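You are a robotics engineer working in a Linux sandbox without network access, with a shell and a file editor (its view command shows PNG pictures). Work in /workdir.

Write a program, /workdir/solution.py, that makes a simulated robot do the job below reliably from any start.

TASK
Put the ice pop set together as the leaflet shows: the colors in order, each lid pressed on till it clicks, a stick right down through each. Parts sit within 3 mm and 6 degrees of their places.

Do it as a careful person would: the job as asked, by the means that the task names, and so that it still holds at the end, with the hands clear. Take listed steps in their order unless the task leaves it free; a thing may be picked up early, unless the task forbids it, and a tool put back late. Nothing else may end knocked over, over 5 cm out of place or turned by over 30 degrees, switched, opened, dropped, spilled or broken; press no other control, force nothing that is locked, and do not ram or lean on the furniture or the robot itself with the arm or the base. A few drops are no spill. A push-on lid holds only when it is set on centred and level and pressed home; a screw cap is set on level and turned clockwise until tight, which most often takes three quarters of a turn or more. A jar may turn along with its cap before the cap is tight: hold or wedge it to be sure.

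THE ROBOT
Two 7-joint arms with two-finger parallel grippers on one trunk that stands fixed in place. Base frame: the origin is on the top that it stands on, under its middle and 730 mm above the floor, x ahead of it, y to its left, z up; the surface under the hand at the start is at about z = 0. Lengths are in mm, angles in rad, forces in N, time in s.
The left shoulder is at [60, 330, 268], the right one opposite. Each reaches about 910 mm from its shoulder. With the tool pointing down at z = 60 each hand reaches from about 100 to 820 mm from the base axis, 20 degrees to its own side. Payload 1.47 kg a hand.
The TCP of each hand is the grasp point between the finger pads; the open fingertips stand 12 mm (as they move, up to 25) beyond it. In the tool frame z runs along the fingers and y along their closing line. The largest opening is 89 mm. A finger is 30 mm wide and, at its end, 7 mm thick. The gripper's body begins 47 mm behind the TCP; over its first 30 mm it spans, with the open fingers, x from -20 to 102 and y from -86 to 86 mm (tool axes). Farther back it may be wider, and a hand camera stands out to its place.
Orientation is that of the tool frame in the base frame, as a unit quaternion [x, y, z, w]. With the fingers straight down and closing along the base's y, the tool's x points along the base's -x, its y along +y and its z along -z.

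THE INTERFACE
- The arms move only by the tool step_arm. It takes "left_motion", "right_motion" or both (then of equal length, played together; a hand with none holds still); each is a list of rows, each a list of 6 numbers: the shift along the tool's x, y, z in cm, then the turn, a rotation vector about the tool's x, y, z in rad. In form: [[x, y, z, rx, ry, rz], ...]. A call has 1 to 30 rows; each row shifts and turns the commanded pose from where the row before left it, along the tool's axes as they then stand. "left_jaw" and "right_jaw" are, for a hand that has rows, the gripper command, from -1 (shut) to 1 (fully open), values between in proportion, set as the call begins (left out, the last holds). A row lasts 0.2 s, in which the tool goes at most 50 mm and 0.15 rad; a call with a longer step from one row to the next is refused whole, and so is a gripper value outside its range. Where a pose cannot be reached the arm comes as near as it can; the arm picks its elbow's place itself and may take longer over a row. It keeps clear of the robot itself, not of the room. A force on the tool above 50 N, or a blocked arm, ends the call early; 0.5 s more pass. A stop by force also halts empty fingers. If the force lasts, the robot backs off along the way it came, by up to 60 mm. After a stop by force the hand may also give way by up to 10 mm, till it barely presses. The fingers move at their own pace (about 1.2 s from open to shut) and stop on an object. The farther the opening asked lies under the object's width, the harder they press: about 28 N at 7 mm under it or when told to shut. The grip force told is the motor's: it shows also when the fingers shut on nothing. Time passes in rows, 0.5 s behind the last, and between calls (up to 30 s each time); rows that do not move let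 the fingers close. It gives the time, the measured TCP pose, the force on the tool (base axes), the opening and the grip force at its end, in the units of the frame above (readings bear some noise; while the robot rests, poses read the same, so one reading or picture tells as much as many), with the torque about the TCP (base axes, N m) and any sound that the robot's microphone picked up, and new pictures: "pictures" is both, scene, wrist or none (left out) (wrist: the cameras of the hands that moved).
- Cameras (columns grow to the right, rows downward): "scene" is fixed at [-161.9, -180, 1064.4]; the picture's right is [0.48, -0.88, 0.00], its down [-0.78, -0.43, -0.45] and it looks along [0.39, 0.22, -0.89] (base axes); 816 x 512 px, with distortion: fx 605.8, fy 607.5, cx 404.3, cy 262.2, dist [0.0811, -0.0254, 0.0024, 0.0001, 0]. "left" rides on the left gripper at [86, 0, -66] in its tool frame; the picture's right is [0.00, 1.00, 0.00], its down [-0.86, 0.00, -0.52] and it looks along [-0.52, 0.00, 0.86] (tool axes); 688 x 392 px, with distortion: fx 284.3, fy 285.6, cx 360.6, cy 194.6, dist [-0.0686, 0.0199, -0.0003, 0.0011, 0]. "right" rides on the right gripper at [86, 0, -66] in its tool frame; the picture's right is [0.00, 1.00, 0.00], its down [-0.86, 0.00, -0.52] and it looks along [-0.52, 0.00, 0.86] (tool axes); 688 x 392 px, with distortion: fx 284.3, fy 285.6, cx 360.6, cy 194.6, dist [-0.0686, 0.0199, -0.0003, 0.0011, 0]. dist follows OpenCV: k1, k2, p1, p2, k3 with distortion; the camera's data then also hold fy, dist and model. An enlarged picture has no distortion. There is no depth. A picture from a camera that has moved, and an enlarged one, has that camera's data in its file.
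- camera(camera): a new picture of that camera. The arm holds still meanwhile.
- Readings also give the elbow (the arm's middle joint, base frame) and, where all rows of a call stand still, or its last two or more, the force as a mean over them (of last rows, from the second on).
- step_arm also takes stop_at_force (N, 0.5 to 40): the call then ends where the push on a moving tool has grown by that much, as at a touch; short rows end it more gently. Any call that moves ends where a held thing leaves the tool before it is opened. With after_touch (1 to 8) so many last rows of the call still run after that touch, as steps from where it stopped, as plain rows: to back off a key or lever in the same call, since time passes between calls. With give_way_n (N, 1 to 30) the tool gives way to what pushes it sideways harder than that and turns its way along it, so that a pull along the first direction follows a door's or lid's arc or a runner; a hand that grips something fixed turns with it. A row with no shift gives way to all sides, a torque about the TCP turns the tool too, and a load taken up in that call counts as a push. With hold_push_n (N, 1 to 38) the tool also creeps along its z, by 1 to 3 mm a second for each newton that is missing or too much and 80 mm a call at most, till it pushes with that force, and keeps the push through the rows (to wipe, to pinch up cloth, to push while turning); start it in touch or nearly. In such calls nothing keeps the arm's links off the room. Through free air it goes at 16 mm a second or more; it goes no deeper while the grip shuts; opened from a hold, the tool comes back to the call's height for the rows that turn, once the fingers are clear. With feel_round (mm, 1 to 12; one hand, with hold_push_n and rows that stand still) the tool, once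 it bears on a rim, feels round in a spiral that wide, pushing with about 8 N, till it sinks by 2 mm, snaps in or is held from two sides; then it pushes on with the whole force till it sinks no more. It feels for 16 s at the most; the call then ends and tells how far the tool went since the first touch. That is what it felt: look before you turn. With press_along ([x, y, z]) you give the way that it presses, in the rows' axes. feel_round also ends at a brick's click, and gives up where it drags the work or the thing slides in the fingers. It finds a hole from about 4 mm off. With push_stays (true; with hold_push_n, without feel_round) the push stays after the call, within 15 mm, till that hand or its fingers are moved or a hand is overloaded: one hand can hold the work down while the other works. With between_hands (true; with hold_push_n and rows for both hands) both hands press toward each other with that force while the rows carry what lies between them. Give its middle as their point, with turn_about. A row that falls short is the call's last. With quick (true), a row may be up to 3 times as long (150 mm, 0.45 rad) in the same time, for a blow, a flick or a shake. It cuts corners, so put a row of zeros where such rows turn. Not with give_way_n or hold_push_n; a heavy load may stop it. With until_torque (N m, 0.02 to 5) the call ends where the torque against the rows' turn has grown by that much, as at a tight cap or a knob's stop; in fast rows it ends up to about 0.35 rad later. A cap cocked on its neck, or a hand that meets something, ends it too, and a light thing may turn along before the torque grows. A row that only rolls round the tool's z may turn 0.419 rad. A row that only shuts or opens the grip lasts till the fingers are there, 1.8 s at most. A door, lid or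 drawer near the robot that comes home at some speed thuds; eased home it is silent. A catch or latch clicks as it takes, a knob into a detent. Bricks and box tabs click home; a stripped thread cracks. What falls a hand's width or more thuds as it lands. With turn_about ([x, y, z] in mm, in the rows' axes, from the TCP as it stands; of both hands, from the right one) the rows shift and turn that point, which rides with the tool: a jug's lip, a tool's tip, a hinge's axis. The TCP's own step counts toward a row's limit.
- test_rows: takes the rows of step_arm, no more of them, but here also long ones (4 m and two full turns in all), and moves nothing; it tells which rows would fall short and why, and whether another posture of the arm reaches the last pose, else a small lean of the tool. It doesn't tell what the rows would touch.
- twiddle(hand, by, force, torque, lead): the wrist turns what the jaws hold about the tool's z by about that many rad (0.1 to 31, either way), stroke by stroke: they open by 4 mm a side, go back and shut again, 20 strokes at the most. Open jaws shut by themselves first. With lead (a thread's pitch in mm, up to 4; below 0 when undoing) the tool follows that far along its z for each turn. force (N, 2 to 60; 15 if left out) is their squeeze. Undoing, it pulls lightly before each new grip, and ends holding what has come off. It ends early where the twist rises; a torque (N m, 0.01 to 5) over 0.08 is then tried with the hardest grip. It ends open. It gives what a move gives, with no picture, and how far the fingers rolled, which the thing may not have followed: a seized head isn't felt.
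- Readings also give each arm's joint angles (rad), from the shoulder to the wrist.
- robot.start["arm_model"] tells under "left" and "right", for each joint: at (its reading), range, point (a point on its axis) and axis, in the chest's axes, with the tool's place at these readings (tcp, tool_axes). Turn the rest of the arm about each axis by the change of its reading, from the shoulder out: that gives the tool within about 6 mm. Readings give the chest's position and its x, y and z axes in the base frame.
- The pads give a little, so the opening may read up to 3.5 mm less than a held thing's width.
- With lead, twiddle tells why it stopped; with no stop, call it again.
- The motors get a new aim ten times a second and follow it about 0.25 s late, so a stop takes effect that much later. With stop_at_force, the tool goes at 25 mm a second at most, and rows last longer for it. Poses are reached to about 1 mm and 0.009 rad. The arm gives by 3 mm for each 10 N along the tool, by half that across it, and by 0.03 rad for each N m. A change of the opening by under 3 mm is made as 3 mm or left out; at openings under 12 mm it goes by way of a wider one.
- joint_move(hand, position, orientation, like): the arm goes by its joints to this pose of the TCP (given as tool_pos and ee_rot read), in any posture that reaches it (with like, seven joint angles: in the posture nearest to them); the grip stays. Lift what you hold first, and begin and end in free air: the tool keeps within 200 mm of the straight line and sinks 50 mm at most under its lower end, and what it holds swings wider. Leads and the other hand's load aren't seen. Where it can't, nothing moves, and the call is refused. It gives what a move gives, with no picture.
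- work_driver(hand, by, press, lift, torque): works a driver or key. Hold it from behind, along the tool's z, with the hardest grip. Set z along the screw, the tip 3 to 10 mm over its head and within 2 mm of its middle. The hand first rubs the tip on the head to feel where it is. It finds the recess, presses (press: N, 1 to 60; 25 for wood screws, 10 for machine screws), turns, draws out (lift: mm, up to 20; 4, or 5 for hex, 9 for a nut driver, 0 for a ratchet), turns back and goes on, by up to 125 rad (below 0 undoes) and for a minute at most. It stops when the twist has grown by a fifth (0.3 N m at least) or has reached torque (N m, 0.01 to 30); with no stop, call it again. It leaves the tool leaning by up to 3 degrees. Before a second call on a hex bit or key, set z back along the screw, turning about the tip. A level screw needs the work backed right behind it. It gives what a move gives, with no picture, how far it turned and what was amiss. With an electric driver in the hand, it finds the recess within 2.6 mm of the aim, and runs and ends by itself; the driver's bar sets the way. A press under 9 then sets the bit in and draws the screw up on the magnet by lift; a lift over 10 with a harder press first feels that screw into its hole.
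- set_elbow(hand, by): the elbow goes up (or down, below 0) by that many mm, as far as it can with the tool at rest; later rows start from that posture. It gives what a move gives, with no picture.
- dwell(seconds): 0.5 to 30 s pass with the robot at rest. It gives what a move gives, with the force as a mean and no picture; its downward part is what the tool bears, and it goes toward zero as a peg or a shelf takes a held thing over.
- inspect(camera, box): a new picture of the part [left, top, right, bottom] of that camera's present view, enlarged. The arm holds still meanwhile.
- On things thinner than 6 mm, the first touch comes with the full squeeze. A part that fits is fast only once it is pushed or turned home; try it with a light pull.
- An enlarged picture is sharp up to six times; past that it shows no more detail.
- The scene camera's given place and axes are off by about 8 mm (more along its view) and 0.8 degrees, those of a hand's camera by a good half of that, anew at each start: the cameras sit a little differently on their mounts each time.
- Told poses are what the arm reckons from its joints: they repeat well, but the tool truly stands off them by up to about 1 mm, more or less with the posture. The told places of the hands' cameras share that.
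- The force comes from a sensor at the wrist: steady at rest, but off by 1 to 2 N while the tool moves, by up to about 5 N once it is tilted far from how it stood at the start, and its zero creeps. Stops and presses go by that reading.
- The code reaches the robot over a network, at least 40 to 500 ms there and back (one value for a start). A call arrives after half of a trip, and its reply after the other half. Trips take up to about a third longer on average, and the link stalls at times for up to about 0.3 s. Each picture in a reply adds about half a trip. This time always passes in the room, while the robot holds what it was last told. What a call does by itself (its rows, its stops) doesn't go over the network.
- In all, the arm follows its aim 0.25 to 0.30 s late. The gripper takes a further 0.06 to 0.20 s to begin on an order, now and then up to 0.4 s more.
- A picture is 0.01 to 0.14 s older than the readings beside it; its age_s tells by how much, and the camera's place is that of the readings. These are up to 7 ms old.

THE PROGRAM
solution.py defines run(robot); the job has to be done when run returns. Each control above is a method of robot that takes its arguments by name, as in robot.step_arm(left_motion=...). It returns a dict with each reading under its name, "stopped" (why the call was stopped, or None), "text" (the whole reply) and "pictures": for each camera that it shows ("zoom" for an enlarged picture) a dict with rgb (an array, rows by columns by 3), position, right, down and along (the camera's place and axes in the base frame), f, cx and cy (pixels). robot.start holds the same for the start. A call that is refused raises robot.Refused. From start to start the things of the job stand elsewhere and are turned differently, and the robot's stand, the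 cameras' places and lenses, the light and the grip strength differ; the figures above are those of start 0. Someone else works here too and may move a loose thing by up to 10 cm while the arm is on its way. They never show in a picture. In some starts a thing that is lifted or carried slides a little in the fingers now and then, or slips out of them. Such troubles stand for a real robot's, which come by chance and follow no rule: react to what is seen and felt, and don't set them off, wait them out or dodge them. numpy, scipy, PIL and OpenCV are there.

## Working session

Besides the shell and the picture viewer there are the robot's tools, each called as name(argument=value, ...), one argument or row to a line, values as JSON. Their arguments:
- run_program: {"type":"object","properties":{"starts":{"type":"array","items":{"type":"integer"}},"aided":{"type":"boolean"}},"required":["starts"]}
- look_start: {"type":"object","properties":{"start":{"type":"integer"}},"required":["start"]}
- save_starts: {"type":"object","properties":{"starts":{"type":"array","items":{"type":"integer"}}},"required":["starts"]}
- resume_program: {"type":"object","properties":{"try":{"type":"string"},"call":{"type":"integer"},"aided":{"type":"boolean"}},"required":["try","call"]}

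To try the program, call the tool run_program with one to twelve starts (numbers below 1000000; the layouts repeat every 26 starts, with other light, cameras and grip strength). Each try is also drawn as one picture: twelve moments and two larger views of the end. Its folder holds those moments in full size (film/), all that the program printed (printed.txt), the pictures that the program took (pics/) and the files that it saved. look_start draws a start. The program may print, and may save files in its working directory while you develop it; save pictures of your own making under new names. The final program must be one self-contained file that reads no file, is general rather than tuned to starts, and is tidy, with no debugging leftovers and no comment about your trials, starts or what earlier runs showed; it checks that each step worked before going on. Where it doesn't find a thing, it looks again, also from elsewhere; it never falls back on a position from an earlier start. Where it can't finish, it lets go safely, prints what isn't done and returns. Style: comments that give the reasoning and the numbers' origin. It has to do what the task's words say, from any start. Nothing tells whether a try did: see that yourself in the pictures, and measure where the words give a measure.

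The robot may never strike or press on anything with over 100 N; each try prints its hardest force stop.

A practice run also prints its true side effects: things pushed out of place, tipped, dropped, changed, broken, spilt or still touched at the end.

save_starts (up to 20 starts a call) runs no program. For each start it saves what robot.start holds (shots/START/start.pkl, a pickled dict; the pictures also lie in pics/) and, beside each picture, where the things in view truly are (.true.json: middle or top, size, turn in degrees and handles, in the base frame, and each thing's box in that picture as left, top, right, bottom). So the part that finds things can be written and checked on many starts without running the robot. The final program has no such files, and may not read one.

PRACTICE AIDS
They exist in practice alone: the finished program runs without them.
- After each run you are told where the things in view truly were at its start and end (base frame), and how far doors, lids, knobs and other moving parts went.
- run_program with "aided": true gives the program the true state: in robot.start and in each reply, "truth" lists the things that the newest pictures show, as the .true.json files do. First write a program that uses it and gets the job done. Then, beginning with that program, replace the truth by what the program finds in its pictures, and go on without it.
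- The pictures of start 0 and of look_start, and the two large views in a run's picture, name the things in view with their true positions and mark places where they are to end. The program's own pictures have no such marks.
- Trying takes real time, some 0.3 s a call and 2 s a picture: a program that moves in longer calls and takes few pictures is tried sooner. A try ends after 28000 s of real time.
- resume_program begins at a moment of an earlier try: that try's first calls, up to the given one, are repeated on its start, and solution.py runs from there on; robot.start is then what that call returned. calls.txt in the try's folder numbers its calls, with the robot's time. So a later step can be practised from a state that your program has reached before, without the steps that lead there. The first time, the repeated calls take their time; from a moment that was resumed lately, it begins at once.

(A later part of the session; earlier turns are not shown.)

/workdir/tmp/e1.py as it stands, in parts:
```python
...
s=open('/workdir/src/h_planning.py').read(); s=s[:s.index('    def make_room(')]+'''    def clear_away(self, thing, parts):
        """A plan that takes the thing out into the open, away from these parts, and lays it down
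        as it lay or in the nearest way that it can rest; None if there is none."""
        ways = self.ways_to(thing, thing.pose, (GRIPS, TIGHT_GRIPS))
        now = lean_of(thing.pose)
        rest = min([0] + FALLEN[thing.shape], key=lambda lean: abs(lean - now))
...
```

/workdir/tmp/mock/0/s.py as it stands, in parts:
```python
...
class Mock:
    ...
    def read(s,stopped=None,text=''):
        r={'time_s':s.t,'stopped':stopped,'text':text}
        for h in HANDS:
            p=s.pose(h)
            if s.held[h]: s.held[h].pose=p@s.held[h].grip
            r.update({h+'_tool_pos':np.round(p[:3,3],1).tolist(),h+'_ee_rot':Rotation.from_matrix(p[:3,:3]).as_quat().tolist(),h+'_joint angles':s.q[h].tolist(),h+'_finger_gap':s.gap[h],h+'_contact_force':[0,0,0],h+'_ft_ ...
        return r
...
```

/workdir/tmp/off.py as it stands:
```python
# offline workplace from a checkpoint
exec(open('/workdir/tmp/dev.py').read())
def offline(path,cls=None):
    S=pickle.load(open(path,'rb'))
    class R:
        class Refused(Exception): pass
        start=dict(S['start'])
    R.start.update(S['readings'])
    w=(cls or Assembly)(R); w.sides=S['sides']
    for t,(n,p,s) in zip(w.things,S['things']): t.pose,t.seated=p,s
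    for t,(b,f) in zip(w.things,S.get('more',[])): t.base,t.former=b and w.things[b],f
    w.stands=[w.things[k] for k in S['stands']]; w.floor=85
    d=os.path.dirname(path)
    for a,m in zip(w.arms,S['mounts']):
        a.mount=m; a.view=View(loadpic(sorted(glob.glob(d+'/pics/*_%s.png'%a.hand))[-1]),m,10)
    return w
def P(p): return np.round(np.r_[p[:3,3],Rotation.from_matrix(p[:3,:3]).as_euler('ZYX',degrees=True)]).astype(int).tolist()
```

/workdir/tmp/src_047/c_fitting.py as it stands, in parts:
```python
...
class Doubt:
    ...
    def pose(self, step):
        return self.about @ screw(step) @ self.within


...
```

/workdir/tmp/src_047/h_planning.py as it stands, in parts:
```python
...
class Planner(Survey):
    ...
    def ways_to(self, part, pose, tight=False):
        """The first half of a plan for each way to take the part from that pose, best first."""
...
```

run_program(
  starts=[64,65,66,67,68,69,70,71,72,73],
)

```text
start 64: the program ran to its end; ended at 1193 s after 771 calls; force stops 0; side effects: none; picture: runs/048_start64/film.png
truly, at the start (base frame, mm): drip tray middle [358.0, -146.0, 9.0], turned -49.0 degrees; end stand middle [158.0, 12.0, 41.0], turned 33.0 degrees; end stand middle [522.0, -48.0, 41.0], turned -154.0 degrees; rack plate middle [473.0, -100.0, 5.0], turned -42.0 degrees; red pop mold middle [139.0, -216.0, 40.0], turned -38.0 degrees; wooden stick middle [666.0, -200.0, 73.0], turned -31.0 degrees; orange pop mold middle [280.0, -306.0, 40.0], turned 68.0 degrees; wooden stick middle [697.0, -219.0, 73.0], turned -31.0 degrees; yellow pop mold middle [210.0, 145.0, 40.0], turned -104.0 degrees; wooden stick middle [728.0, -237.0, 73.0], turned -31.0 degrees; green pop mold middle [108.0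, 127.0, 40.0], turned -9.0 degrees; wooden stick middle [759.0, -255.0, 73.0], turned -31.0 degrees; purple pop mold middle [22.0, -129.0, 40.0], turned 40.0 degrees; wooden stick middle [790.0, -274.0, 73.0], turned -31.0 degrees; red mold lid middle [521.0, -334.0, 12.0], turned -56.0 degrees; orange mold lid middle [483.0, -589.0, 12.0], turned 127.0 degrees
truly, at the end (base frame, mm): drip tray middle [358.0, -146.0, 9.0], turned -49.0 degrees; end stand middle [268.0, -42.0, 45.0], turned -49.0 degrees; end stand middle [448.0, -250.0, 45.0], turned -49.0 degrees; rack plate middle [358.0, -147.0, 77.0], turned -49.0 degrees; red pop mold middle [293.0, -72.0, 60.0], turned -53.0 degrees; wooden stick middle [423.0, -222.0, 92.0], turned -35.0 degrees; orange pop mold middle [326.0, -110.0, 60.0], turned 90.0 degrees; wooden stick middle [391.0, -184.0, 92.0], turned -50.0 degrees; yellow pop mold middle [357.0, -146.0, 60.0], turned 137.0 degrees; wooden stick middle [357.0, -147.0, 92.0], turned -34.0 degrees; green pop mold middle [391.0, -184.0, 60.0], turned -60.0 degrees; wooden stick middle [326.0, -110.0, 92.0], turned -20.0 degrees; purple pop mold middle [423.0, -222.0, 60.0], turned 154.0 degrees; wooden stick middle [293.0, -71.0, 92.0], turned 131.0 degrees; red mold lid middle [293.0, -72.0, 103.0], turned 77.0 degrees; orange mold lid middle [326.0, -110.0, 103.0], turned -165.0 degrees

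start 65: the program ran to its end; ended at 1152 s after 811 calls; force stops 0; side effects: none; picture: runs/048_start65/film.png
truly, at the start (base frame, mm): drip tray middle [200.0, -12.0, 9.0], turned -67.0 degrees; end stand middle [373.0, 216.0, 41.0], turned 168.0 degrees; end stand middle [289.0, 358.0, 41.0], turned -101.0 degrees; rack plate middle [393.0, -39.0, 5.0], turned -80.0 degrees; red pop mold middle [454.0, 282.0, 40.0], turned 3.0 degrees; wooden stick middle [413.0, -238.0, 73.0], turned -83.0 degrees; wooden stick middle [417.0, -274.0, 73.0], turned -83.0 degrees; yellow pop mold middle [319.0, 443.0, 40.0], turned 115.0 degrees; wooden stick middle [421.0, -310.0, 73.0], turned -83.0 degrees; green pop mold middle [155.0, 398.0, 40.0], turned 141.0 degrees; wooden stick middle [425.0, -345.0, 73.0], turned -83.0 degrees; purple pop mold middle [246.0, 197.0, 40.0], turned 74.0 degrees; wooden stick middle [429.0, -381.0, 73.0], turned -83.0 degrees; red mold lid middle [328.0, -257.0, 12.0], turned -120.0 degrees; orange mold lid middle [300.0, -529.0, 12.0], turned 180.0 degrees; yellow mold lid middle [218.0, -320.0, 12.0], turned -93.0 degrees
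truly, at the end (base frame, mm): drip tray middle [200.0, -12.0, 9.0], turned -67.0 degrees; end stand middle [255.0, -139.0, 45.0], turned -67.0 degrees; end stand middle [146.0, 115.0, 45.0], turned -67.0 degrees; rack plate middle [201.0, -12.0, 77.0], turned -67.0 degrees; red pop mold middle [161.0, 79.0, 60.0], turned -67.0 degrees; wooden stick middle [239.0, -104.0, 92.0], turned -51.0 degrees; orange pop mold middle [181.0, 35.0, 60.0], turned -141.0 degrees; wooden stick middle [221.0, -58.0, 92.0], turned -35.0 degrees; yellow pop mold middle [200.0, -12.0, 60.0], turned 9.0 degrees; wooden stick middle [200.0, -12.0, 92.0], turned -38.0 degrees; green pop mold middle [221.0, -58.0, 60.0], turned 27.0 degrees; wooden stick middle [180.0, 34.0, 92.0], turned -38.0 degrees; purple pop mold middle [238.0, -104.0, 60.0], turned 114.0 degrees; wooden stick middle [162.0, 78.0, 92.0], turned -39.0 degrees; red mold lid middle [161.0, 79.0, 103.0], turned -53.0 degrees; orange mold lid middle [181.0, 35.0, 103.0], turned -23.0 degrees

start 66: the program ran to its end; ended at 978 s after 706 calls; force stops 0; side effects: none; picture: runs/048_start66/film.png
truly, at the start (base frame, mm): drip tray middle [303.0, 174.0, 9.0], turned 97.0 degrees; end stand middle [316.0, 400.0, 41.0], turned -141.0 degrees; end stand middle [97.0, 444.0, 41.0], turned 177.0 degrees; rack plate middle [445.0, 130.0, 5.0], turned -96.0 degrees; red pop mold middle [240.0, 544.0, 40.0], turned 123.0 degrees; wooden stick middle [449.0, -71.0, 73.0], turned -99.0 degrees; orange pop mold middle [97.0, 563.0, 40.0], turned 152.0 degrees; wooden stick middle [443.0, -106.0, 73.0], turned -99.0 degrees; yellow pop mold middle [511.0, 418.0, 40.0], turned 121.0 degrees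; wooden stick middle [437.0, -142.0, 73.0], turned -99.0 degrees; green pop mold middle [395.0, 586.0, 40.0], turned -123.0 degrees; wooden stick middle [432.0, -177.0, 73.0], turned -99.0 degrees; purple pop mold middle [433.0, 508.0, 40.0], turned -136.0 degrees; wooden stick middle [426.0, -213.0, 73.0], turned -99.0 degrees; red mold lid middle [342.0, -118.0, 12.0], turned -93.0 degrees; orange mold lid middle [115.0, -131.0, 12.0], turned -169.0 degrees
truly, at the end (base frame, mm): drip tray middle [304.0, 174.0, 9.0], turned 97.0 degrees; end stand middle [320.0, 37.0, 45.0], turned 97.0 degrees; end stand middle [287.0, 311.0, 45.0], turned 97.0 degrees; rack plate middle [304.0, 174.0, 77.0], turned -84.0 degrees; red pop mold middle [316.0, 75.0, 60.0], turned 24.0 degrees; wooden stick middle [292.0, 272.0, 92.0], turned -69.0 degrees; orange pop mold middle [308.0, 124.0, 60.0], turned 55.0 degrees; wooden stick middle [299.0, 223.0, 92.0], turned -105.0 degrees; yellow pop mold middle [304.0, 173.0, 60.0], turned 73.0 degrees; wooden stick middle [304.0, 173.0, 92.0], turned -99.0 degrees; green pop mold middle [298.0, 224.0, 60.0], turned 171.0 degrees; wooden stick middle [308.0, 124.0, 92.0], turned -104.0 degrees; purple pop mold middle [292.0, 273.0, 60.0], turned 151.0 degrees; wooden stick middle [316.0, 75.0, 92.0], turned -99.0 degrees; red mold lid middle [316.0, 75.0, 103.0], turned -41.0 degrees; orange mold lid middle [308.0, 124.0, 103.0], turned -76.0 degrees

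start 67: the program ran to its end; ended at 1250 s after 712 calls; force stops 0; side effects: none; picture: runs/048_start67/film.png
truly, at the start (base frame, mm): drip tray middle [293.0, 56.0, 9.0], turned -84.0 degrees; end stand middle [165.0, 3.0, 41.0], turned -164.0 degrees; end stand middle [500.0, 355.0, 41.0], turned 26.0 degrees; rack plate middle [434.0, 108.0, 5.0], turned 86.0 degrees; red pop mold middle [161.0, 226.0, 40.0], turned -175.0 degrees; wooden stick middle [466.0, -106.0, 73.0], turned -106.0 degrees; orange pop mold middle [91.0, 456.0, 40.0], turned -168.0 degrees; wooden stick middle [456.0, -141.0, 73.0], turned -106.0 degrees; yellow pop mold middle [369.0, 339.0, 40.0], turned 84.0 degrees; wooden stick middle [446.0, -175.0, 73.0], turned -106.0 degrees; green pop mold middle [296.0, 271.0, 40.0], turned 89.0 degrees; wooden stick middle [436.0, -210.0, 73.0], turned -106.0 degrees; purple pop mold middle [385.0, 469.0, 40.0], turned 156.0 degrees; wooden stick middle [426.0, -244.0, 73.0], turned -106.0 degrees; red mold lid middle [305.0, -221.0, 12.0], turned -68.0 degrees; yellow mold lid middle [329.0, -314.0, 12.0], turned -95.0 degrees
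truly, at the end (base frame, mm): drip tray middle [293.0, 56.0, 9.0], turned -84.0 degrees; end stand middle [307.0, -82.0, 45.0], turned -84.0 degrees; end stand middle [280.0, 193.0, 45.0], turned -84.0 degrees; rack plate middle [293.0, 55.0, 77.0], turned 96.0 degrees; red pop mold middle [282.0, 153.0, 60.0], turned 161.0 degrees; wooden stick middle [466.0, -106.0, 73.0], turned -106.0 degrees; orange pop mold middle [91.0, 456.0, 40.0], turned -168.0 degrees; wooden stick middle [456.0, -141.0, 73.0], turned -106.0 degrees; yellow pop mold middle [293.0, 54.0, 60.0], turned 29.0 degrees; wooden stick middle [446.0, -175.0, 73.0], turned -106.0 degrees; green pop mold middle [299.0, 5.0, 60.0], turned 110.0 degrees; wooden stick middle [436.0, -210.0, 73.0], turned -106.0 degrees; purple pop mold middle [303.0, -45.0, 60.0], turned 83.0 degrees; wooden stick middle [426.0, -244.0, 73.0], turned -106.0 degrees; red mold lid middle [305.0, -221.0, 12.0], turned -68.0 degrees; orange mold lid middle [141.0, -423.0, 12.0], turned 154.0 degrees
"solution.py", line 2370, in assemble
    part, plan = self.next_move(to_do)
                 ~~~~~~~~~~~~~~^^^^^^^
  File "solution.py", line 2337, in next_move
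    raise Blocked(f"no hand can take the {parts[0].name} to its place")
<run_path>.Blocked: no hand can take the orange mold to its place

start 68: the program ran to its end; ended at 1220 s after 746 calls; force stops 0; side effects: none; picture: runs/048_start68/film.png
truly, at the start (base frame, mm): drip tray middle [297.0, 119.0, 9.0], turned -101.0 degrees; end stand middle [346.0, 355.0, 41.0], turned -44.0 degrees; end stand middle [553.0, 415.0, 41.0], turned -17.0 degrees; rack plate middle [420.0, 160.0, 5.0], turned -90.0 degrees; red pop mold middle [244.0, 465.0, 40.0], turned 102.0 degrees; wooden stick middle [381.0, -95.0, 73.0], turned -91.0 degrees; orange pop mold middle [169.0, 242.0, 40.0], turned -170.0 degrees; wooden stick middle [380.0, -131.0, 73.0], turned -91.0 degrees; yellow pop mold middle [176.0, 585.0, 40.0], turned -122.0 degrees; wooden stick middle [380.0, -167.0, 73.0], turned -91.0 degrees; green pop mold middle [494.0, 142.0, 40.0], turned -99.0 degrees; wooden stick middle [380.0, -203.0, 73.0], turned -91.0 degrees; purple pop mold middle [433.0, 417.0, 40.0], turned -27.0 degrees; wooden stick middle [379.0, -239.0, 73.0], turned -91.0 degrees; red mold lid middle [281.0, -98.0, 12.0], turned -111.0 degrees; yellow mold lid middle [54.0, -137.0, 12.0], turned -84.0 degrees
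truly, at the end (base frame, mm): drip tray middle [297.0, 119.0, 9.0], turned -101.0 degrees; end stand middle [270.0, -16.0, 45.0], turned -101.0 degrees; end stand middle [322.0, 255.0, 45.0], turned -101.0 degrees; rack plate middle [295.0, 119.0, 77.0], turned 79.0 degrees; red pop mold middle [314.0, 217.0, 60.0], turned 63.0 degrees; wooden stick middle [277.0, 21.0, 92.0], turned -86.0 degrees; orange pop mold middle [304.0, 168.0, 60.0], turned 131.0 degrees; wooden stick middle [285.0, 71.0, 92.0], turned -56.0 degrees; yellow pop mold middle [295.0, 119.0, 60.0], turned 106.0 degrees; wooden stick middle [294.0, 120.0, 92.0], turned -42.0 degrees; green pop mold middle [286.0, 70.0, 60.0], turned -109.0 degrees; wooden stick middle [303.0, 168.0, 92.0], turned -26.0 degrees; purple pop mold middle [277.0, 21.0, 60.0], turned -82.0 degrees; wooden stick middle [314.0, 217.0, 92.0], turned -115.0 degrees; red mold lid middle [314.0, 217.0, 103.0], turned -78.0 degrees; orange mold lid middle [304.0, 168.0, 103.0], turned -169.0 degrees

start 69: the program ran to its end; ended at 1649 s after 1002 calls; force stops 0; side effects: none; picture: runs/048_start69/film.png
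truly, at the start (base frame, mm): drip tray middle [303.0, -24.0, 9.0], turned -86.0 degrees; end stand middle [472.0, 229.0, 41.0], turned -130.0 degrees; rack plate middle [464.0, -19.0, 5.0], turned -85.0 degrees; red pop mold middle [344.0, 420.0, 40.0], turned -61.0 degrees; wooden stick middle [492.0, -218.0, 73.0], turned -112.0 degrees; orange pop mold middle [186.0, -18.0, 40.0], turned -51.0 degrees; wooden stick middle [478.0, -251.0, 73.0], turned -112.0 degrees; yellow pop mold middle [269.0, 192.0, 40.0], turned 109.0 degrees; wooden stick middle [465.0, -285.0, 73.0], turned -112.0 degrees; green pop mold middle [258.0, 342.0, 40.0], turned 104.0 degrees; wooden stick middle [451.0, -318.0, 73.0], turned -112.0 degrees; purple pop mold middle [165.0, 179.0, 40.0], turned 78.0 degrees; wooden stick middle [438.0, -351.0, 73.0], turned -112.0 degrees; red mold lid middle [303.0, -309.0, 12.0], turned -86.0 degrees; orange mold lid middle [152.0, -446.0, 12.0], turned 144.0 degrees; yellow mold lid middle [200.0, -287.0, 12.0], turned -81.0 degrees
truly, at the end (base frame, mm): drip tray middle [302.0, -24.0, 9.0], turned -86.0 degrees; end stand middle [291.0, 114.0, 45.0], turned -86.0 degrees; end stand middle [312.0, -161.0, 45.0], turned 94.0 degrees; rack plate middle [301.0, -24.0, 77.0], turned -86.0 degrees; red pop mold middle [294.0, 77.0, 60.0], turned -134.0 degrees; wooden stick middle [309.0, -123.0, 91.0], turned -122.0 degrees; orange pop mold middle [297.0, 25.0, 60.0], turned -51.0 degrees; wooden stick middle [307.0, -73.0, 91.0], turned -113.0 degrees; yellow pop mold middle [301.0, -24.0, 60.0], turned 122.0 degrees; wooden stick middle [302.0, -24.0, 92.0], turned -127.0 degrees; green pop mold middle [306.0, -73.0, 60.0], turned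 77.0 degrees; wooden stick middle [297.0, 26.0, 92.0], turned -112.0 degrees; purple pop mold middle [308.0, -122.0, 60.0], turned -117.0 degrees; wooden stick middle [293.0, 76.0, 92.0], turned -90.0 degrees; red mold lid middle [294.0, 77.0, 103.0], turned -100.0 degrees; orange mold lid middle [297.0, 25.0, 103.0], turned -142.0 degrees

start 70: the program ran to its end; ended at 228 s after 117 calls; force stops 0; side effects: none; picture: runs/048_start70/film.png
truly, at the start (base frame, mm): drip tray middle [382.0, -154.0, 9.0], turned -46.0 degrees; end stand middle [45.0, -151.0, 41.0], turned -47.0 degrees; rack plate middle [460.0, -84.0, 5.0], turned -43.0 degrees; red pop mold middle [197.0, 62.0, 40.0], turned -26.0 degrees; wooden stick middle [616.0, -258.0, 73.0], turned -51.0 degrees; orange pop mold middle [198.0, -150.0, 40.0], turned 26.0 degrees; wooden stick middle [639.0, -286.0, 73.0], turned -51.0 degrees; yellow pop mold middle [137.0, 174.0, 40.0], turned -92.0 degrees; wooden stick middle [661.0, -314.0, 73.0], turned -51.0 degrees; green pop mold middle [299.0, 180.0, 40.0], turned 128.0 degrees; wooden stick middle [684.0, -343.0, 73.0], turned -51.0 degrees; purple pop mold middle [113.0, -195.0, 40.0], turned -147.0 degrees; wooden stick middle [706.0, -371.0, 73.0], turned -51.0 degrees; red mold lid middle [561.0, -343.0, 12.0], turned -75.0 degrees; orange mold lid middle [547.0, -561.0, 12.0], turned -16.0 degrees; yellow mold lid middle [414.0, -505.0, 12.0], turned -175.0 degrees
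truly, at the end (base frame, mm): drip tray middle [382.0, -154.0, 9.0], turned -46.0 degrees; end stand middle [477.0, -254.0, 45.0], turned 134.0 degrees; end stand middle [-41.0, 91.0, 41.0], turned -166.0 degrees; rack plate middle [460.0, -84.0, 5.0], turned -43.0 degrees; red pop mold middle [197.0, 62.0, 40.0], turned -26.0 degrees; wooden stick middle [616.0, -258.0, 73.0], turned -51.0 degrees; orange pop mold middle [198.0, -150.0, 40.0], turned 26.0 degrees; wooden stick middle [639.0, -286.0, 73.0], turned -51.0 degrees; yellow pop mold middle [137.0, 174.0, 40.0], turned -92.0 degrees; wooden stick middle [661.0, -314.0, 73.0], turned -51.0 degrees; green pop mold middle [299.0, 180.0, 40.0], turned 128.0 degrees; wooden stick middle [684.0, -343.0, 73.0], turned -51.0 degrees; purple pop mold middle [113.0, -195.0, 40.0], turned -147.0 degrees; wooden stick middle [706.0, -371.0, 73.0], turned -51.0 degrees; red mold lid middle [561.0, -343.0, 12.0], turned -75.0 degrees; orange mold lid middle [547.0, -561.0, 12.0], turned -16.0 degrees
 File "solution.py", line 2370, in assemble
    part, plan = self.next_move(to_do)
                 ~~~~~~~~~~~~~~^^^^^^^
  File "solution.py", line 2337, in next_move
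    raise Blocked(f"no hand can take the {parts[0].name} to its place")
<run_path>.Blocked: no hand can take the stand to its place

start 71: the program ran to its end; ended at 1294 s after 823 calls; force stops 0; side effects: none; picture: runs/048_start71/film.png
truly, at the start (base frame, mm): drip tray middle [313.0, -119.0, 9.0], turned -92.0 degrees; end stand middle [449.0, 87.0, 41.0], turned 45.0 degrees; end stand middle [502.0, -147.0, 41.0], turned -7.0 degrees; rack plate middle [434.0, -123.0, 5.0], turned -87.0 degrees; red pop mold middle [224.0, 125.0, 40.0], turned 109.0 degrees; wooden stick middle [509.0, -329.0, 73.0], turned -88.0 degrees; orange pop mold middle [432.0, 248.0, 40.0], turned 96.0 degrees; wooden stick middle [510.0, -365.0, 73.0], turned -88.0 degrees; yellow pop mold middle [301.0, 348.0, 40.0], turned -179.0 degrees; wooden stick middle [512.0, -401.0, 73.0], turned -88.0 degrees; green pop mold middle [148.0, -102.0, 40.0], turned -12.0 degrees; wooden stick middle [513.0, -437.0, 73.0], turned -88.0 degrees; purple pop mold middle [150.0, 211.0, 40.0], turned 168.0 degrees; wooden stick middle [514.0, -473.0, 73.0], turned -88.0 degrees; red mold lid middle [410.0, -404.0, 12.0], turned -67.0 degrees; orange mold lid middle [208.0, -561.0, 12.0], turned -130.0 degrees
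truly, at the end (base frame, mm): drip tray middle [313.0, -119.0, 9.0], turned -92.0 degrees; end stand middle [319.0, 19.0, 45.0], turned -92.0 degrees; end stand middle [308.0, -257.0, 45.0], turned 88.0 degrees; rack plate middle [313.0, -120.0, 77.0], turned -92.0 degrees; red pop mold middle [316.0, -19.0, 60.0], turned 73.0 degrees; wooden stick middle [308.0, -219.0, 92.0], turned -79.0 degrees; orange pop mold middle [315.0, -69.0, 60.0], turned 17.0 degrees; wooden stick middle [311.0, -170.0, 92.0], turned -61.0 degrees; yellow pop mold middle [312.0, -119.0, 60.0], turned 85.0 degrees; wooden stick middle [312.0, -120.0, 92.0], turned -63.0 degrees; green pop mold middle [311.0, -169.0, 60.0], turned 3.0 degrees; wooden stick middle [315.0, -69.0, 92.0], turned -64.0 degrees; purple pop mold middle [309.0, -219.0, 60.0], turned -75.0 degrees; wooden stick middle [316.0, -20.0, 92.0], turned -63.0 degrees; red mold lid middle [316.0, -19.0, 103.0], turned 77.0 degrees; orange mold lid middle [315.0, -69.0, 103.0], turned -27.0 degrees

start 72: the program ran to its end; ended at 1513 s after 919 calls; force stops 0; side effects: none; picture: runs/048_start72/film.png
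truly, at the start (base frame, mm): drip tray middle [284.0, -53.0, 9.0], turned -101.0 degrees; end stand middle [177.0, -92.0, 41.0], turned -2.0 degrees; end stand middle [135.0, 466.0, 41.0], turned -152.0 degrees; rack plate middle [412.0, -54.0, 5.0], turned 90.0 degrees; red pop mold middle [454.0, 213.0, 40.0], turned -8.0 degrees; wooden stick middle [436.0, -259.0, 73.0], turned -89.0 degrees; orange pop mold middle [92.0, 213.0, 40.0], turned -55.0 degrees; wooden stick middle [436.0, -295.0, 73.0], turned -89.0 degrees; yellow pop mold middle [216.0, 260.0, 40.0], turned 42.0 degrees; wooden stick middle [436.0, -331.0, 73.0], turned -89.0 degrees; green pop mold middle [97.0, 122.0, 40.0], turned 55.0 degrees; wooden stick middle [437.0, -367.0, 73.0], turned -89.0 degrees; purple pop mold middle [590.0, 250.0, 40.0], turned 142.0 degrees; wooden stick middle [437.0, -403.0, 73.0], turned -89.0 degrees; red mold lid middle [244.0, -277.0, 12.0], turned -122.0 degrees; orange mold lid middle [114.0, -470.0, 12.0], turned -116.0 degrees
truly, at the end (base frame, mm): drip tray middle [283.0, -53.0, 9.0], turned -101.0 degrees; end stand middle [256.0, -188.0, 45.0], turned 79.0 degrees; end stand middle [309.0, 83.0, 45.0], turned 79.0 degrees; rack plate middle [282.0, -52.0, 77.0], turned 79.0 degrees; red pop mold middle [300.0, 46.0, 60.0], turned -65.0 degrees; wooden stick middle [263.0, -151.0, 91.0], turned -63.0 degrees; orange pop mold middle [292.0, -4.0, 60.0], turned -87.0 degrees; wooden stick middle [273.0, -103.0, 92.0], turned -85.0 degrees; yellow pop mold middle [281.0, -51.0, 60.0], turned -10.0 degrees; wooden stick middle [281.0, -52.0, 92.0], turned -86.0 degrees; green pop mold middle [273.0, -102.0, 60.0], turned -18.0 degrees;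 wooden stick middle [292.0, -3.0, 92.0], turned -130.0 degrees; purple pop mold middle [261.0, -151.0, 60.0], turned 55.0 degrees; wooden stick middle [301.0, 45.0, 92.0], turned -87.0 degrees; red mold lid middle [300.0, 46.0, 103.0], turned -122.0 degrees; orange mold lid middle [292.0, -4.0, 103.0], turned 32.0 degrees

start 73: the program ran to its end; ended at 1206 s after 842 calls; force stops 0; side effects: none; picture: runs/048_start73/film.png
truly, at the start (base frame, mm): drip tray middle [288.0, -162.0, 9.0], turned -95.0 degrees; end stand middle [90.0, 224.0, 41.0], turned 99.0 degrees; end stand middle [347.0, 244.0, 41.0], turned 96.0 degrees; rack plate middle [420.0, -74.0, 5.0], turned -82.0 degrees; red pop mold middle [56.0, -117.0, 40.0], turned -117.0 degrees; wooden stick middle [403.0, -375.0, 73.0], turned -78.0 degrees; orange pop mold middle [261.0, 152.0, 40.0], turned -129.0 degrees; wooden stick middle [410.0, -410.0, 73.0], turned -78.0 degrees; yellow pop mold middle [233.0, 340.0, 40.0], turned -88.0 degrees; wooden stick middle [418.0, -445.0, 73.0], turned -78.0 degrees; green pop mold middle [360.0, 181.0, 40.0], turned 64.0 degrees; wooden stick middle [425.0, -480.0, 73.0], turned -78.0 degrees; purple pop mold middle [494.0, 138.0, 40.0], turned -49.0 degrees; wooden stick middle [433.0, -515.0, 73.0], turned -78.0 degrees; red mold lid middle [309.0, -451.0, 12.0], turned -89.0 degrees; orange mold lid middle [181.0, -663.0, 12.0], turned 163.0 degrees
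truly, at the end (base frame, mm): drip tray middle [288.0, -161.0, 9.0], turned -95.0 degrees; end stand middle [276.0, -299.0, 45.0], turned -95.0 degrees; end stand middle [299.0, -24.0, 45.0], turned 85.0 degrees; rack plate middle [287.0, -161.0, 77.0], turned -95.0 degrees; red pop mold middle [294.0, -62.0, 60.0], turned -78.0 degrees; wooden stick middle [280.0, -261.0, 92.0], turned -51.0 degrees; orange pop mold middle [291.0, -111.0, 60.0], turned -105.0 degrees; wooden stick middle [282.0, -211.0, 92.0], turned -79.0 degrees; yellow pop mold middle [287.0, -160.0, 60.0], turned 42.0 degrees; wooden stick middle [287.0, -160.0, 92.0], turned -66.0 degrees; green pop mold middle [282.0, -211.0, 60.0], turned 0.0 degrees; wooden stick middle [291.0, -111.0, 92.0], turned -66.0 degrees; purple pop mold middle [280.0, -261.0, 60.0], turned -76.0 degrees; wooden stick middle [294.0, -62.0, 92.0], turned -66.0 degrees; red mold lid middle [294.0, -62.0, 103.0], turned 41.0 degrees; orange mold lid middle [291.0, -111.0, 103.0], turned -81.0 degrees
```

```bash
cd /workdir; python tmp/sm.py 048 | grep -v -E "^  (NUDGE|SEEN)" | cut -c1-900
```

```text
048_start64:  cal:plate 4 0.97 cal:plate 4 0.97 survey#66 a> a> rP< [#136 rack plate missing] rP< rM>-30 oM< yM> gM> pM<15 rL> [#384 red lid misfit] oL> yL> gL> pL> i>15 i>-15 i> i> i>
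   t 1159.7 cpu 119
048_start65:  cal:plate 4 0.98 cal:plate 4 0.94 survey#64 a>15 a< rP> rM< oM>-15 yM< gM<-30 pM> rL< oL> [#397 orange lid misfit] yL<-23~ yL< gL>-30~ gL< pL> i> i> i> i> i>
  low: #279 rack plate 0.46; #279 rack plate 0.48
   t 1123.2 cpu 113
048_start66:  cal:plate 4 0.96 cal:plate 4 0.99 survey#64 a< oM<-15~ a<-30 rP> rM< oM< yM< gM< pM< rL< oL< yL< [#421 yellow lid misfit] gL> pL> i> i> i> i> i>
  low: id orange mold 0.45/0.50; id orange mold 0.49/0.62; id stand 0.45/0.54
   t 950.4 cpu 99
048_start67:  cal:plate 4 0.98 cal:plate 4 0.99 survey#64 a< a< [#103 stand DROP] a<45~ [#150 stand missing] a<45~ [#184 stand missing] a<45~ [#225 stand missing] a<30~ [#270 stand missing] a<45~ [#313 stand missing] a<45~ [#355 stand missing] a<45~ [#398 stand missing] a<45~ a> rP< rM<-30 oM>-15 [#563 orange mold missing] yM< gM> pM< [#662 purple mold missing] pM<
  END #712 <run_path>.Blocked: no hand can take the orange mold to its place
  low: id orange mold 0.46/0.14; id orange mold 0.42/0.13; #145 stand 0.43; #145 stand 0.41; #150 stand 0.37; #150 stand 0.38; #180 stand 0.44; #180 stand 0.44; #184 stand 0.37; #184 stand 0.37; #221 stand 0.42; #221 stand 0.43; #225 stand 0.37; #225 stand 0.37
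   t 1249.1 cpu 201
048_start68:  cal:plate 4 0.99 cal:plate 4 0.99 survey#64 a< a< rP> rM<-15 oM<-30 yM< gM< pM< rL> oL>-30~ oL> yL< gL> pL< i> i< i< i< i<
  low: id red mold 0.46/0.19; id stand 0.45/0.30; #292 purple mold 0.54; #292 purple mold 0.52; #292 purple mold 0.51; #680 stick 0.54
   t 1189.7 cpu 108
048_start69:  cal:plate 4 0.98 cal:plate 4 0.99 survey#70 a<30! a< rP> rM< oM< yM> gM>15 pM>-15 [#291 purple mold DROP] pM<50~!!! pM<37~ pM> rL< oL>-30~ oL< yL<-30~ yL< gL<-23~ [#608 green lid DROP] gL<-30~! gL< pL>-30~ pL< i> i> i> i> i>
  low: id stand 0.44/0.56; #477 orange lid 0.42; #738 purple lid 0.39
   t 1617.0 cpu 142
048_start70:  cal:plate 4 0.98 cal:plate 4 0.98 survey#64 a>-30~? [#75 right hand cannot get down to stand] a>-15 [#102 stand misfit]
  END #117 <run_path>.Blocked: no hand can take the stand to its place
  low: id stand 0.47/0.26; id stand 0.48/0.48; id stand 0.46/0.72; #97 stand 0.52; #97 stand 0.53
   t 228.3 cpu 79
048_start71:  cal:plate 4 0.98 cal:plate 4 0.95 survey#63 a> a< rP> rM> oM< yM<-15 gM<!? pM<-30 rL> oL> [#372 orange lid misfit] yL>-30~ yL> gL>-30~ gL< pL> i> i> i> i> i>
   t 1264.7 cpu 106
048_start72:  cal:plate 4 0.98 cal:plate 4 0.94 survey#79 a<-23 [#103 stand misfit] a< rP> rM< oM<-23 yM>-23 [#249 yellow mold missing] yM>15? [#289 right hand cannot get down to yellow mold] yM>15 gM> pM< rL< oL>-30~ oL> yL> [#513 yellow lid misfit] gL>-30~ gL> pL> i> i> i> i> i>
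   t 1482.2 cpu 125
048_start73:  cal:plate 4 0.99 cal:plate 4 0.98 survey#65 a> a<-30 rP< [#141 rack plate missing] rP< rM< oM> yM>-23 gM< pM< rL> [#389 red lid misfit] oL> [#443 orange lid misfit] yL>-23~ yL> [#521 yellow lid misfit] gL>-30~ gL< pL> i> i> i> i> i>
  low: id stand 0.38/0.52
   t 1178.3 cpu 121
```

```bash
cd /workdir && grep -v -E "^ +(fit picture|#)|^vantage|^fits" runs/048_start70/log.txt | cut -c1-190 | tail -50
```

```text
identify red mold 0.78 0.77 [196.1, 61.9, -0.0, -0.0, 0.0, 0.0]
identify orange mold 0.77 0.61 [198.5, -150.0, 0.0, 0.0, 0.0, 0.0]
identify yellow mold 0.84 0.73 [135.9, 173.4, 0.0, 0.0, 0.0, 0.0]
identify green mold 0.82 0.68 [298.9, 179.6, 0.0, 0.0, -0.0, 0.0]
identify purple mold 0.72 0.58 [111.4, -196.1, 0.0, 0.0, -0.0, 0.0]
identify red lid 0.86 0.79 [559.9, -343.8, 0.0, 0.0, 0.0, 0.0]
identify orange lid 0.88 0.82 [546.3, -561.4, 0.0, -0.0, -0.0, 0.0]
identify yellow lid 0.86 0.75 [413.7, -505.3, 0.0, 0.0, -0.0, 0.0]
identify green lid 0.85 0.71 [295.0, -408.2, 0.0, 0.0, -0.0, 0.0]
identify purple lid 0.87 0.75 [527.0, -472.7, 0.0, -0.0, -0.0, 0.0]
identify stand 0.56 0.63 [44.3, -151.3, -0.0, 131.7, -0.0, 0.0]
identify stand 0.46 0.72 [-42.1, 90.4, -0.0, -165.3, -0.0, -0.0]
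CHECKPOINT 64 survey t 129.2 cpu 69
PLAN stand right tilt -30 width 56 cost 68.94 relay [-26.8, 94.4, 66.1, 14.7, 30.0, -180.0] [260.0, -224.2, 66.1, 90.0, 30.0, 180.0]
measure stand share 0.91 pose [-42.6, 90.4, 0.2, -166.5, -0.0, 0.0] change [0.5, -0.1, 0.2, -1.1, -0.0, 0.0]
test_rows right hand would fall short: row 1 (row 1: the arm would meet the robot's body; short by 3.0 mm and 0.0 rad; another posture of the arm reaches the la
TROUBLE the right hand cannot get down to the stand
CHECKPOINT 78 stand t 181.2 cpu 75
PLAN stand right tilt -15 width 12 cost 18.87  [43.5, -152.0, 70.0, 41.7, 15.0, -180.0] [476.5, -254.2, 74.0, -136.4, 15.0, 180.0]
measure stand share 0.91 pose [44.3, -151.2, 0.1, 133.0, 0.0, -0.0] change [0.1, -0.1, 0.1, 1.2, 0.0, -0.0]
test_rows every row is in reach
measure stand share 0.94 pose [44.2, -151.0, 0.1, 132.9, 0.0, -0.0] change [0.2, -0.0, 0.1, -0.1, 0.0, -0.0]
measure tray share 1.00 pose [381.7, -152.9, 0.1, -46.6, 0.0, 0.0] change [-0.8, 1.8, 0.1, -0.2, 0.0, 0.0]
measure stand share 0.52 pose [475.9, -254.2, 96.7, -46.3, 0.1, 0.7] change [0.2, 0.3, -2.7, 0.2, -0.5, 0.3]
measure stand share 0.58 pose [473.1, -257.1, 100.7, -45.7, -0.1, -3.5] change [0.1, 0.4, 1.2, 0.8, 3.7, 0.1]
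measure stand share 0.53 pose [474.6, -255.5, 97.4, -46.2, 0.1, -3.3] change [2.1, 0.3, -2.0, 0.3, 3.5, 0.2]
test_rows every row is in reach
touch stand off [0.74, -0.51, 17.86]
TROUBLE in place the stand does not go into its place
measure tray share 1.00 pose [381.7, -152.7, 0.1, -46.7, 0.0, 0.0] change [-0.1, -0.0, 0.1, -0.1, 0.0, 0.0]
measure stand share 0.70 pose [474.9, -254.5, 132.0, -46.7, 0.3, 0.1] change [-0.2, 0.1, -10.9, -0.5, 0.4, -0.0]
measure stand share 0.80 pose [478.5, -250.8, 138.7, -46.5, 0.4, 5.1] change [0.2, 0.2, -4.4, -0.3, -4.6, 0.1]
measure stand share 0.91 pose [480.4, -249.1, 139.4, -46.5, 0.3, 9.2] change [-1.0, 0.2, -4.2, -0.4, -8.7, 0.1]
test_rows every row is in reach
touch stand off [0.17, 0.11, 0.27]
measure stand share 0.85 pose [476.9, -253.0, 4.0, -46.7, 0.0, -0.0] change [-0.1, 0.6, 0.0, -0.0, 0.0, -0.0]
measure stand share 0.83 pose [476.7, -253.2, 4.1, -46.7, 0.0, -0.0] change [-0.1, 0.4, 0.1, -0.0, 0.0, -0.0]
placed stand off seat [0.3, 0.4, -0.0, -0.0, 0.0, -0.0] in tray [138.3, 0.4, 4.0, -0.0, 0.0, -0.0]
CHECKPOINT 117 stand t 228.3 cpu 79
Traceback (most recent call last):
  File "solution.py", line 2522, in run
    w.assemble(); w.withdraw()
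    ~~~~~~~~~~^^
  File "solution.py", line 2370, in assemble
    part, plan = self.next_move(to_do)
                 ~~~~~~~~~~~~~~^^^^^^^
  File "solution.py", line 2337, in next_move
    raise Blocked(f"no hand can take the {parts[0].name} to its place")
<run_path>.Blocked: no hand can take the stand to its place
```

```bash
cd /workdir && grep -E "PLAN|test_rows right hand|TROUBLE" runs/045_start44/log.txt | head -6 | cut -c1-200; grep -E "test_rows right" runs/048_start70/log.txt; sed -n '/PLAN stand right tilt -30/,/TROUBLE/p' runs/048_start70/log.txt | cut -c1-200; cat > tmp/t70.py <<'EOF'
exec(open('/workdir/tmp/simplan.py').read().split("if __name__")[0])
for cp,idx in (('048_start70/cp_064.pkl',None),('048_start70/cp_117.pkl',None),('045_start44/cp_06*',None)):
    w=offline(glob.glob('/workdir/runs/'+cp)[0]); t=time.time()
    part=min(w.stands,key=lambda s:s.pose[0,3]); print(cp,P(part.pose))
    ways=w.ways_to(part,part.pose,True); print('%.0fs'%(time.time()-t),[(round(p.cost),p.arm.hand[0],p.grip.width,p.grip.tilt,p.grip.slant,P(p.pick)) for p in ways][:12])
print(w.sides)
EOF
python tmp/t70.py
```

```text
PLAN stand right tilt -30 width 56 cost 68.12 relay [-27.5, 96.7, 66.1, 14.0, 30.0, -180.0] [260.0, -224.2, 66.1, 90.0, 30.0, 180.0]
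TROUBLE INJECT 200 60 219
TROUBLE the stand slipped out of the hand
PLAN stand left tilt 0 width 56 cost 34.38 relay [258.5, 69.4, 23.5, 24.1, -0.0, -180.0] [266.3, -263.7, 23.5, -135.0, 0.0, -180.0]
PLAN stand left tilt 60 width 56 cost 13.27 relay [272.7, -256.8, 25.7, -134.8, -60.0, 180.0] [273.4, -256.6, 58.3, 45.0, 34.4, 180.0]
PLAN stand left tilt 0 width 12 cost 0.33  [260.5, -271.8, 66.9, -44.9, -0.0, -180.0] [285.6, -54.2, 70.9, 43.4, -0.0, -180.0]
test_rows right hand would fall short: row 1 (row 1: the arm would meet the robot's body; short by 3.0 mm and 0.0 rad; another posture of the arm reaches the la
PLAN stand right tilt -30 width 56 cost 68.94 relay [-26.8, 94.4, 66.1, 14.7, 30.0, -180.0] [260.0, -224.2, 66.1, 90.0, 30.0, 180.0]
   #65 t=161.2 step_ r [22.3, -546.1, 540.2] F [0.9, 0.5, 0.3] gap 72.0 q [-1.72, -0.56, -0.01, 1.59, -0.01, 2.11, 0.01] {'right_jaw': 0.6216216216216217}  
vantage [0.0, 0.0, 0.0] 0.85 23.07
   #66 t=163.9 joint l [140.1, 118.7, 536.3] F [0.6, 0.1, -0.1] gap 9.2 q [1.13, -0.55, 0.04, 1.6, 0.02, 2.09, 1.41]   
   #67 t=165.5 joint l [4.0, 113.4, 538.3] F [1.0, -0.2, -0.3] gap 9.2 q [1.74, -0.55, 0.04, 1.59, 0.02, 2.1, 0.68]   
   #68 t=167.1 joint l [-109.3, 188.6, 540.5] F [0.4, 0.2, -0.5] gap 9.2 q [2.35, -0.55, 0.05, 1.58, 0.02, 2.11, -0.05]   
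   #69 t=168.8 joint r [260.4, -606.5, 430.0] F [-0.3, 0.2, 1.3] gap 72.0 q [-0.96, -0.4, 0.01, 1.84, 0.0, 1.7, 0.44]   
   #70 t=171.6 joint r [454.0, -348.8, 338.9] F [0.1, -0.2, 0.1] gap 72.0 q [-0.16, -0.22, 0.0, 1.94, 0.18, 1.51, 0.59]   
   #71 t=173.3 joint r [353.2, -18.0, 243.3] F [0.2, 0.3, -0.4] gap 72.0 q [0.54, -0.03, 0.1, 2.03, 0.35, 1.33, 0.73]   
   #72 t=175.7 joint r [26.8, 107.9, 144.5] F [0.4, 0.3, 0.0] gap 72.0 q [1.38, 0.16, 0.04, 2.13, 0.53, 1.14, 0.87]   
   #74 inspect right [232, 100, 479, 241]
measure stand share 0.91 pose [-42.6, 90.4, 0.2, -166.5, -0.0, 0.0] change [0.5, -0.1, 0.2, -1.1, -0.0, 0.0]
      fit picture 1
   #75 t=178.8 joint r [25.6, 108.3, 144.6] F [1.2, 0.2, 0.1] gap 72.0 q [1.39, 0.15, 0.04, 2.14, 0.54, 1.13, 0.88]   
test_rows right hand would fall short: row 1 (row 1: the arm would meet the robot's body; short by 3.0 mm and 0.0 rad; another posture of the arm reaches the la
TROUBLE the right hand cannot get down to the stand
048_start70/cp_064.pkl [-42, 90, 0, -165, 0, 0]
0s [(69, 'r', 56, -30, 0.7, [-27, 94, 66, 15, 30, -180]), (69, 'r', 56, 30, 0.7, [-27, 94, 66, -165, -30, 180]), (82, 'r', 56, 60, 0.7, [-34, 92, 69, -165, -60, 180]), (88, 'l', 56, 60, 0.7, [-34, 92, 69, -165, -60, 180])]
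048_start70/cp_117.pkl [-43, 90, 0, -166, 0, 0]
0s []
045_start44/cp_06* [-43, 93, 0, -166, 0, 0]
0s [(68, 'r', 56, -30, 0.7, [-27, 97, 66, 14, 30, -180]), (68, 'r', 56, 30, 0.7, [-27, 97, 66, -166, -30, 180]), (73, 'r', 56, 45, 0.7, [-38, 94, 71, -166, -45, 180]), (79, 'r', 56, 45, 0.7, [-25, 97, 62, -166, -45, 180]), (81, 'r', 56, 60, 0.7, [-35, 95, 69, -166, -60, 180]), (83, 'l', 56, 45, 0.7, [-38, 94, 71, -166, -45, 180]), (83, 'r', 56, -45, 0.7, [-25, 97, 62, 14, 45, -180]), (87, 'l', 56, 60, 0.7, [-35, 95, 69, -166, -60, 180]), (87, 'l', 56, 45, 0.7, [-25, 97, 62, -166, -45, 180]), (91, 'l', 56, -45, 0.7, [-25, 97, 62, 14, 45, -180])]
[(array([0.71, 0.71, 0.  ]), np.float64(599.9190096486548), np.True_), (array([-0.71,  0.71,  0.  ]), np.float64(230.10251389511808), np.True_), (array([-0.71, -0.71,  0.  ]), np.float64(234.74833345084576), np.True_), (array([ 0.71, -0.71,  0.  ]), np.float64(1016.2670904424754), np.True_)]
```

```bash
cd /workdir && grep -v -E "^ +(#)|^fits" runs/048_start67/log.txt | cut -c1-190 | sed -n '/PLAN orange mold/,/CHECKPOINT/p'; grep -E "identify orange mold" runs/048_start67/log.txt;  grep -v -E "^ +(#)" runs/048_start67/log.txt | cut -c1-190 | sed -n '/slipped/,+45p' | head -60
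```

```text
PLAN orange mold right tilt -15 width 37 cost 32.83  [436.4, -212.5, 94.7, -75.0, 15.0, 180.0] [284.6, 101.0, 114.7, 65.3, 15.0, -180.0]
vantage [0.0, 0.0, 0.0] 0.75 11.24
measure orange mold share 0.18 pose [450.4, -206.3, 0.1, 0.0, 0.0, 0.0] change [12.8, 10.5, 0.1, 0.0, 0.0, 0.0]
      fit picture 75
measure orange mold share 0.08 pose [435.6, -218.2, -0.0, 0.0, -0.0, 0.0] change [-1.9, -1.4, -0.0, 0.0, -0.0, 0.0]
      fit picture 76
vantage [0.0, 70.0, 0.0] 0.71 23.34
measure orange mold share 0.20 pose [433.3, -226.2, -0.0, -0.0, -0.0, 0.0] change [-4.3, -9.4, -0.0, -0.0, -0.0, 0.0]
      fit picture 77
measure orange mold share 0.04 pose [437.9, -216.9, -0.0, 0.0, 0.0, 0.0] change [0.3, -0.1, -0.0, -0.0, 0.0, -0.0]
      fit picture 78
vantage [35.0, 0.0, 50.0] 0.67 32.13
measure orange mold share 0.11 pose [430.4, -214.7, 0.0, -0.0, 0.0, 0.0] change [-7.2, 2.1, 0.0, -0.0, 0.0, 0.0]
      fit picture 79
measure orange mold share 0.11 pose [436.8, -218.1, -0.1, 0.0, -0.0, 0.0] change [-0.8, -1.3, -0.1, 0.0, -0.0, -0.0]
      fit picture 80
TROUBLE the orange mold is not where it was
identify orange mold 0.42 0.25 [459.0, -159.7, 80.0, -179.9, -0.0, -180.0]
identify orange mold 0.53 0.10 [455.5, -196.6, 13.1, 76.7, 82.4, -0.0]
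CHECKPOINT 587 orange mold t 1049.5 cpu 184
identify orange mold 0.46 0.14 [459.3, -103.8, 0.0, 0.0, 0.0, 0.0]
identify orange mold 0.42 0.13 [437.6, -216.8, 0.0, 0.0, 0.0, 0.0]
identify orange mold 0.42 0.25 [459.0, -159.7, 80.0, -179.9, -0.0, -180.0]
identify orange mold 0.53 0.10 [455.5, -196.6, 13.1, 76.7, 82.4, -0.0]
TROUBLE the stand slipped out of the hand
fits 0.79 [228.5, 81.3, 11.2, 55.0, 85.6, 180.0] 0.55 0.73 [227.6, 79.3, 19.0, 145.6, 82.3, -90.4] 0.60
identify stand 0.77 0.55 [228.5, 81.3, 11.2, 55.0, 85.6, 180.0]
not identified stand 0.25 [207.5, 66.0, 226.7, -35.6, -1.8, 174.3]
CHECKPOINT 140 stand t 294.3 cpu 85
PLAN stand left tilt 45 width 56 cost 22.44 relay [197.3, 36.6, 27.8, 55.0, -45.0, 180.0] [160.7, 90.0, 53.1, -0.0, 49.4, 180.0]
vantage [0.0, 0.0, 0.0] 0.85 28.98
measure stand share 0.43 pose [226.8, 78.6, 11.2, 56.0, 85.6, 180.0] change [3.2, 1.4, 0.0, 1.0, 0.0, 0.0]
      fit picture 13
measure stand share 0.41 pose [226.7, 78.5, 11.2, 55.8, 85.6, 180.0] change [3.3, 1.1, 0.0, 0.8, 0.0, 0.0]
      fit picture 14
test_rows every row is in reach
measure stand share 0.37 pose [227.4, 78.3, 11.3, 56.5, 85.6, 180.0] change [-0.1, 1.3, 0.1, 0.5, 0.0, -0.0]
      fit picture 15
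measure stand share 0.38 pose [227.5, 78.2, 11.3, 56.2, 85.6, 180.0] change [-0.0, 1.1, 0.1, 0.2, 0.0, 0.0]
      fit picture 16
TROUBLE the stand is not where it was
fits 0.80 [226.8, 77.9, 11.2, 54.6, 85.6, -180.0] 0.59 0.73 [227.1, 77.8, 15.5, 94.6, 82.2, -140.1] 0.63
identify stand 0.78 0.59 [226.8, 77.9, 11.2, 54.6, 85.6, -180.0]
not identified stand 0.21 [194.2, 17.5, 54.3, 19.1, 38.2, -23.9]
CHECKPOINT 175 stand t 352.6 cpu 96
PLAN stand left tilt 45 width 56 cost 21.03 relay [195.2, 33.5, 27.8, 54.6, -45.0, -180.0] [160.7, 60.0, 53.1, -0.0, 49.4, 180.0]
vantage [0.0, 0.0, 0.0] 0.85 28.98
measure stand share 0.44 pose [226.2, 78.7, 11.3, 55.9, 85.6, -180.0] change [-0.3, 0.8, 0.1, 1.3, 0.0, -0.0]
      fit picture 17
measure stand share 0.44 pose [226.3, 78.6, 11.3, 55.8, 85.6, -180.0] change [-0.2, 0.7, 0.1, 1.2, 0.0, 0.0]
      fit picture 18
test_rows every row is in reach
measure stand share 0.37 pose [227.5, 78.1, 11.3, 56.2, 85.6, -180.0] change [-0.2, 1.7, 0.1, 0.3, 0.0, -0.0]
      fit picture 19
measure stand share 0.37 pose [227.5, 78.1, 11.4, 56.0, 85.6, -180.0] change [-0.2, 1.5, 0.2, 0.1, 0.0, 0.0]
      fit picture 20
TROUBLE the stand is not where it was
fits 0.79 [227.0, 78.4, 11.2, 55.1, 85.6, 180.0] 0.49 0.75 [224.5, 74.3, 37.9, 60.2, 65.0, -174.6] 0.65
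identify stand 0.77 0.49 [227.0, 78.4, 11.2, 55.1, 85.6, 180.0]
not identified stand 0.25 [193.5, 59.1, 97.0, -33.9, 17.0, -5.2]
CHECKPOINT 216 stand t 428.9 cpu 110
PLAN stand left tilt 45 width 56 cost 21.74 relay [195.8, 33.7, 27.8, 55.1, -45.0, 180.0] [160.7, 60.0, 53.1, -0.0, 49.4, 180.0]
vantage [0.0, 0.0, 0.0] 0.85 28.98
measure stand share 0.42 pose [226.6, 78.5, 11.3, 55.7, 85.6, 180.0] change [0.2, 0.3, 0.1, 0.6, 0.0, 0.0]
      fit picture 21
measure stand share 0.43 pose [226.6, 78.5, 11.3, 55.6, 85.6, 180.0] change [0.2, 0.3, 0.1, 0.5, 0.0, 0.0]
      fit picture 22
test_rows every row is in reach
measure stand share 0.37 pose [227.3, 77.9, 11.3, 56.4, 85.6, -180.0] change [0.1, 1.9, 0.1, 0.7, 0.0, -0.0]
      fit picture 23
```

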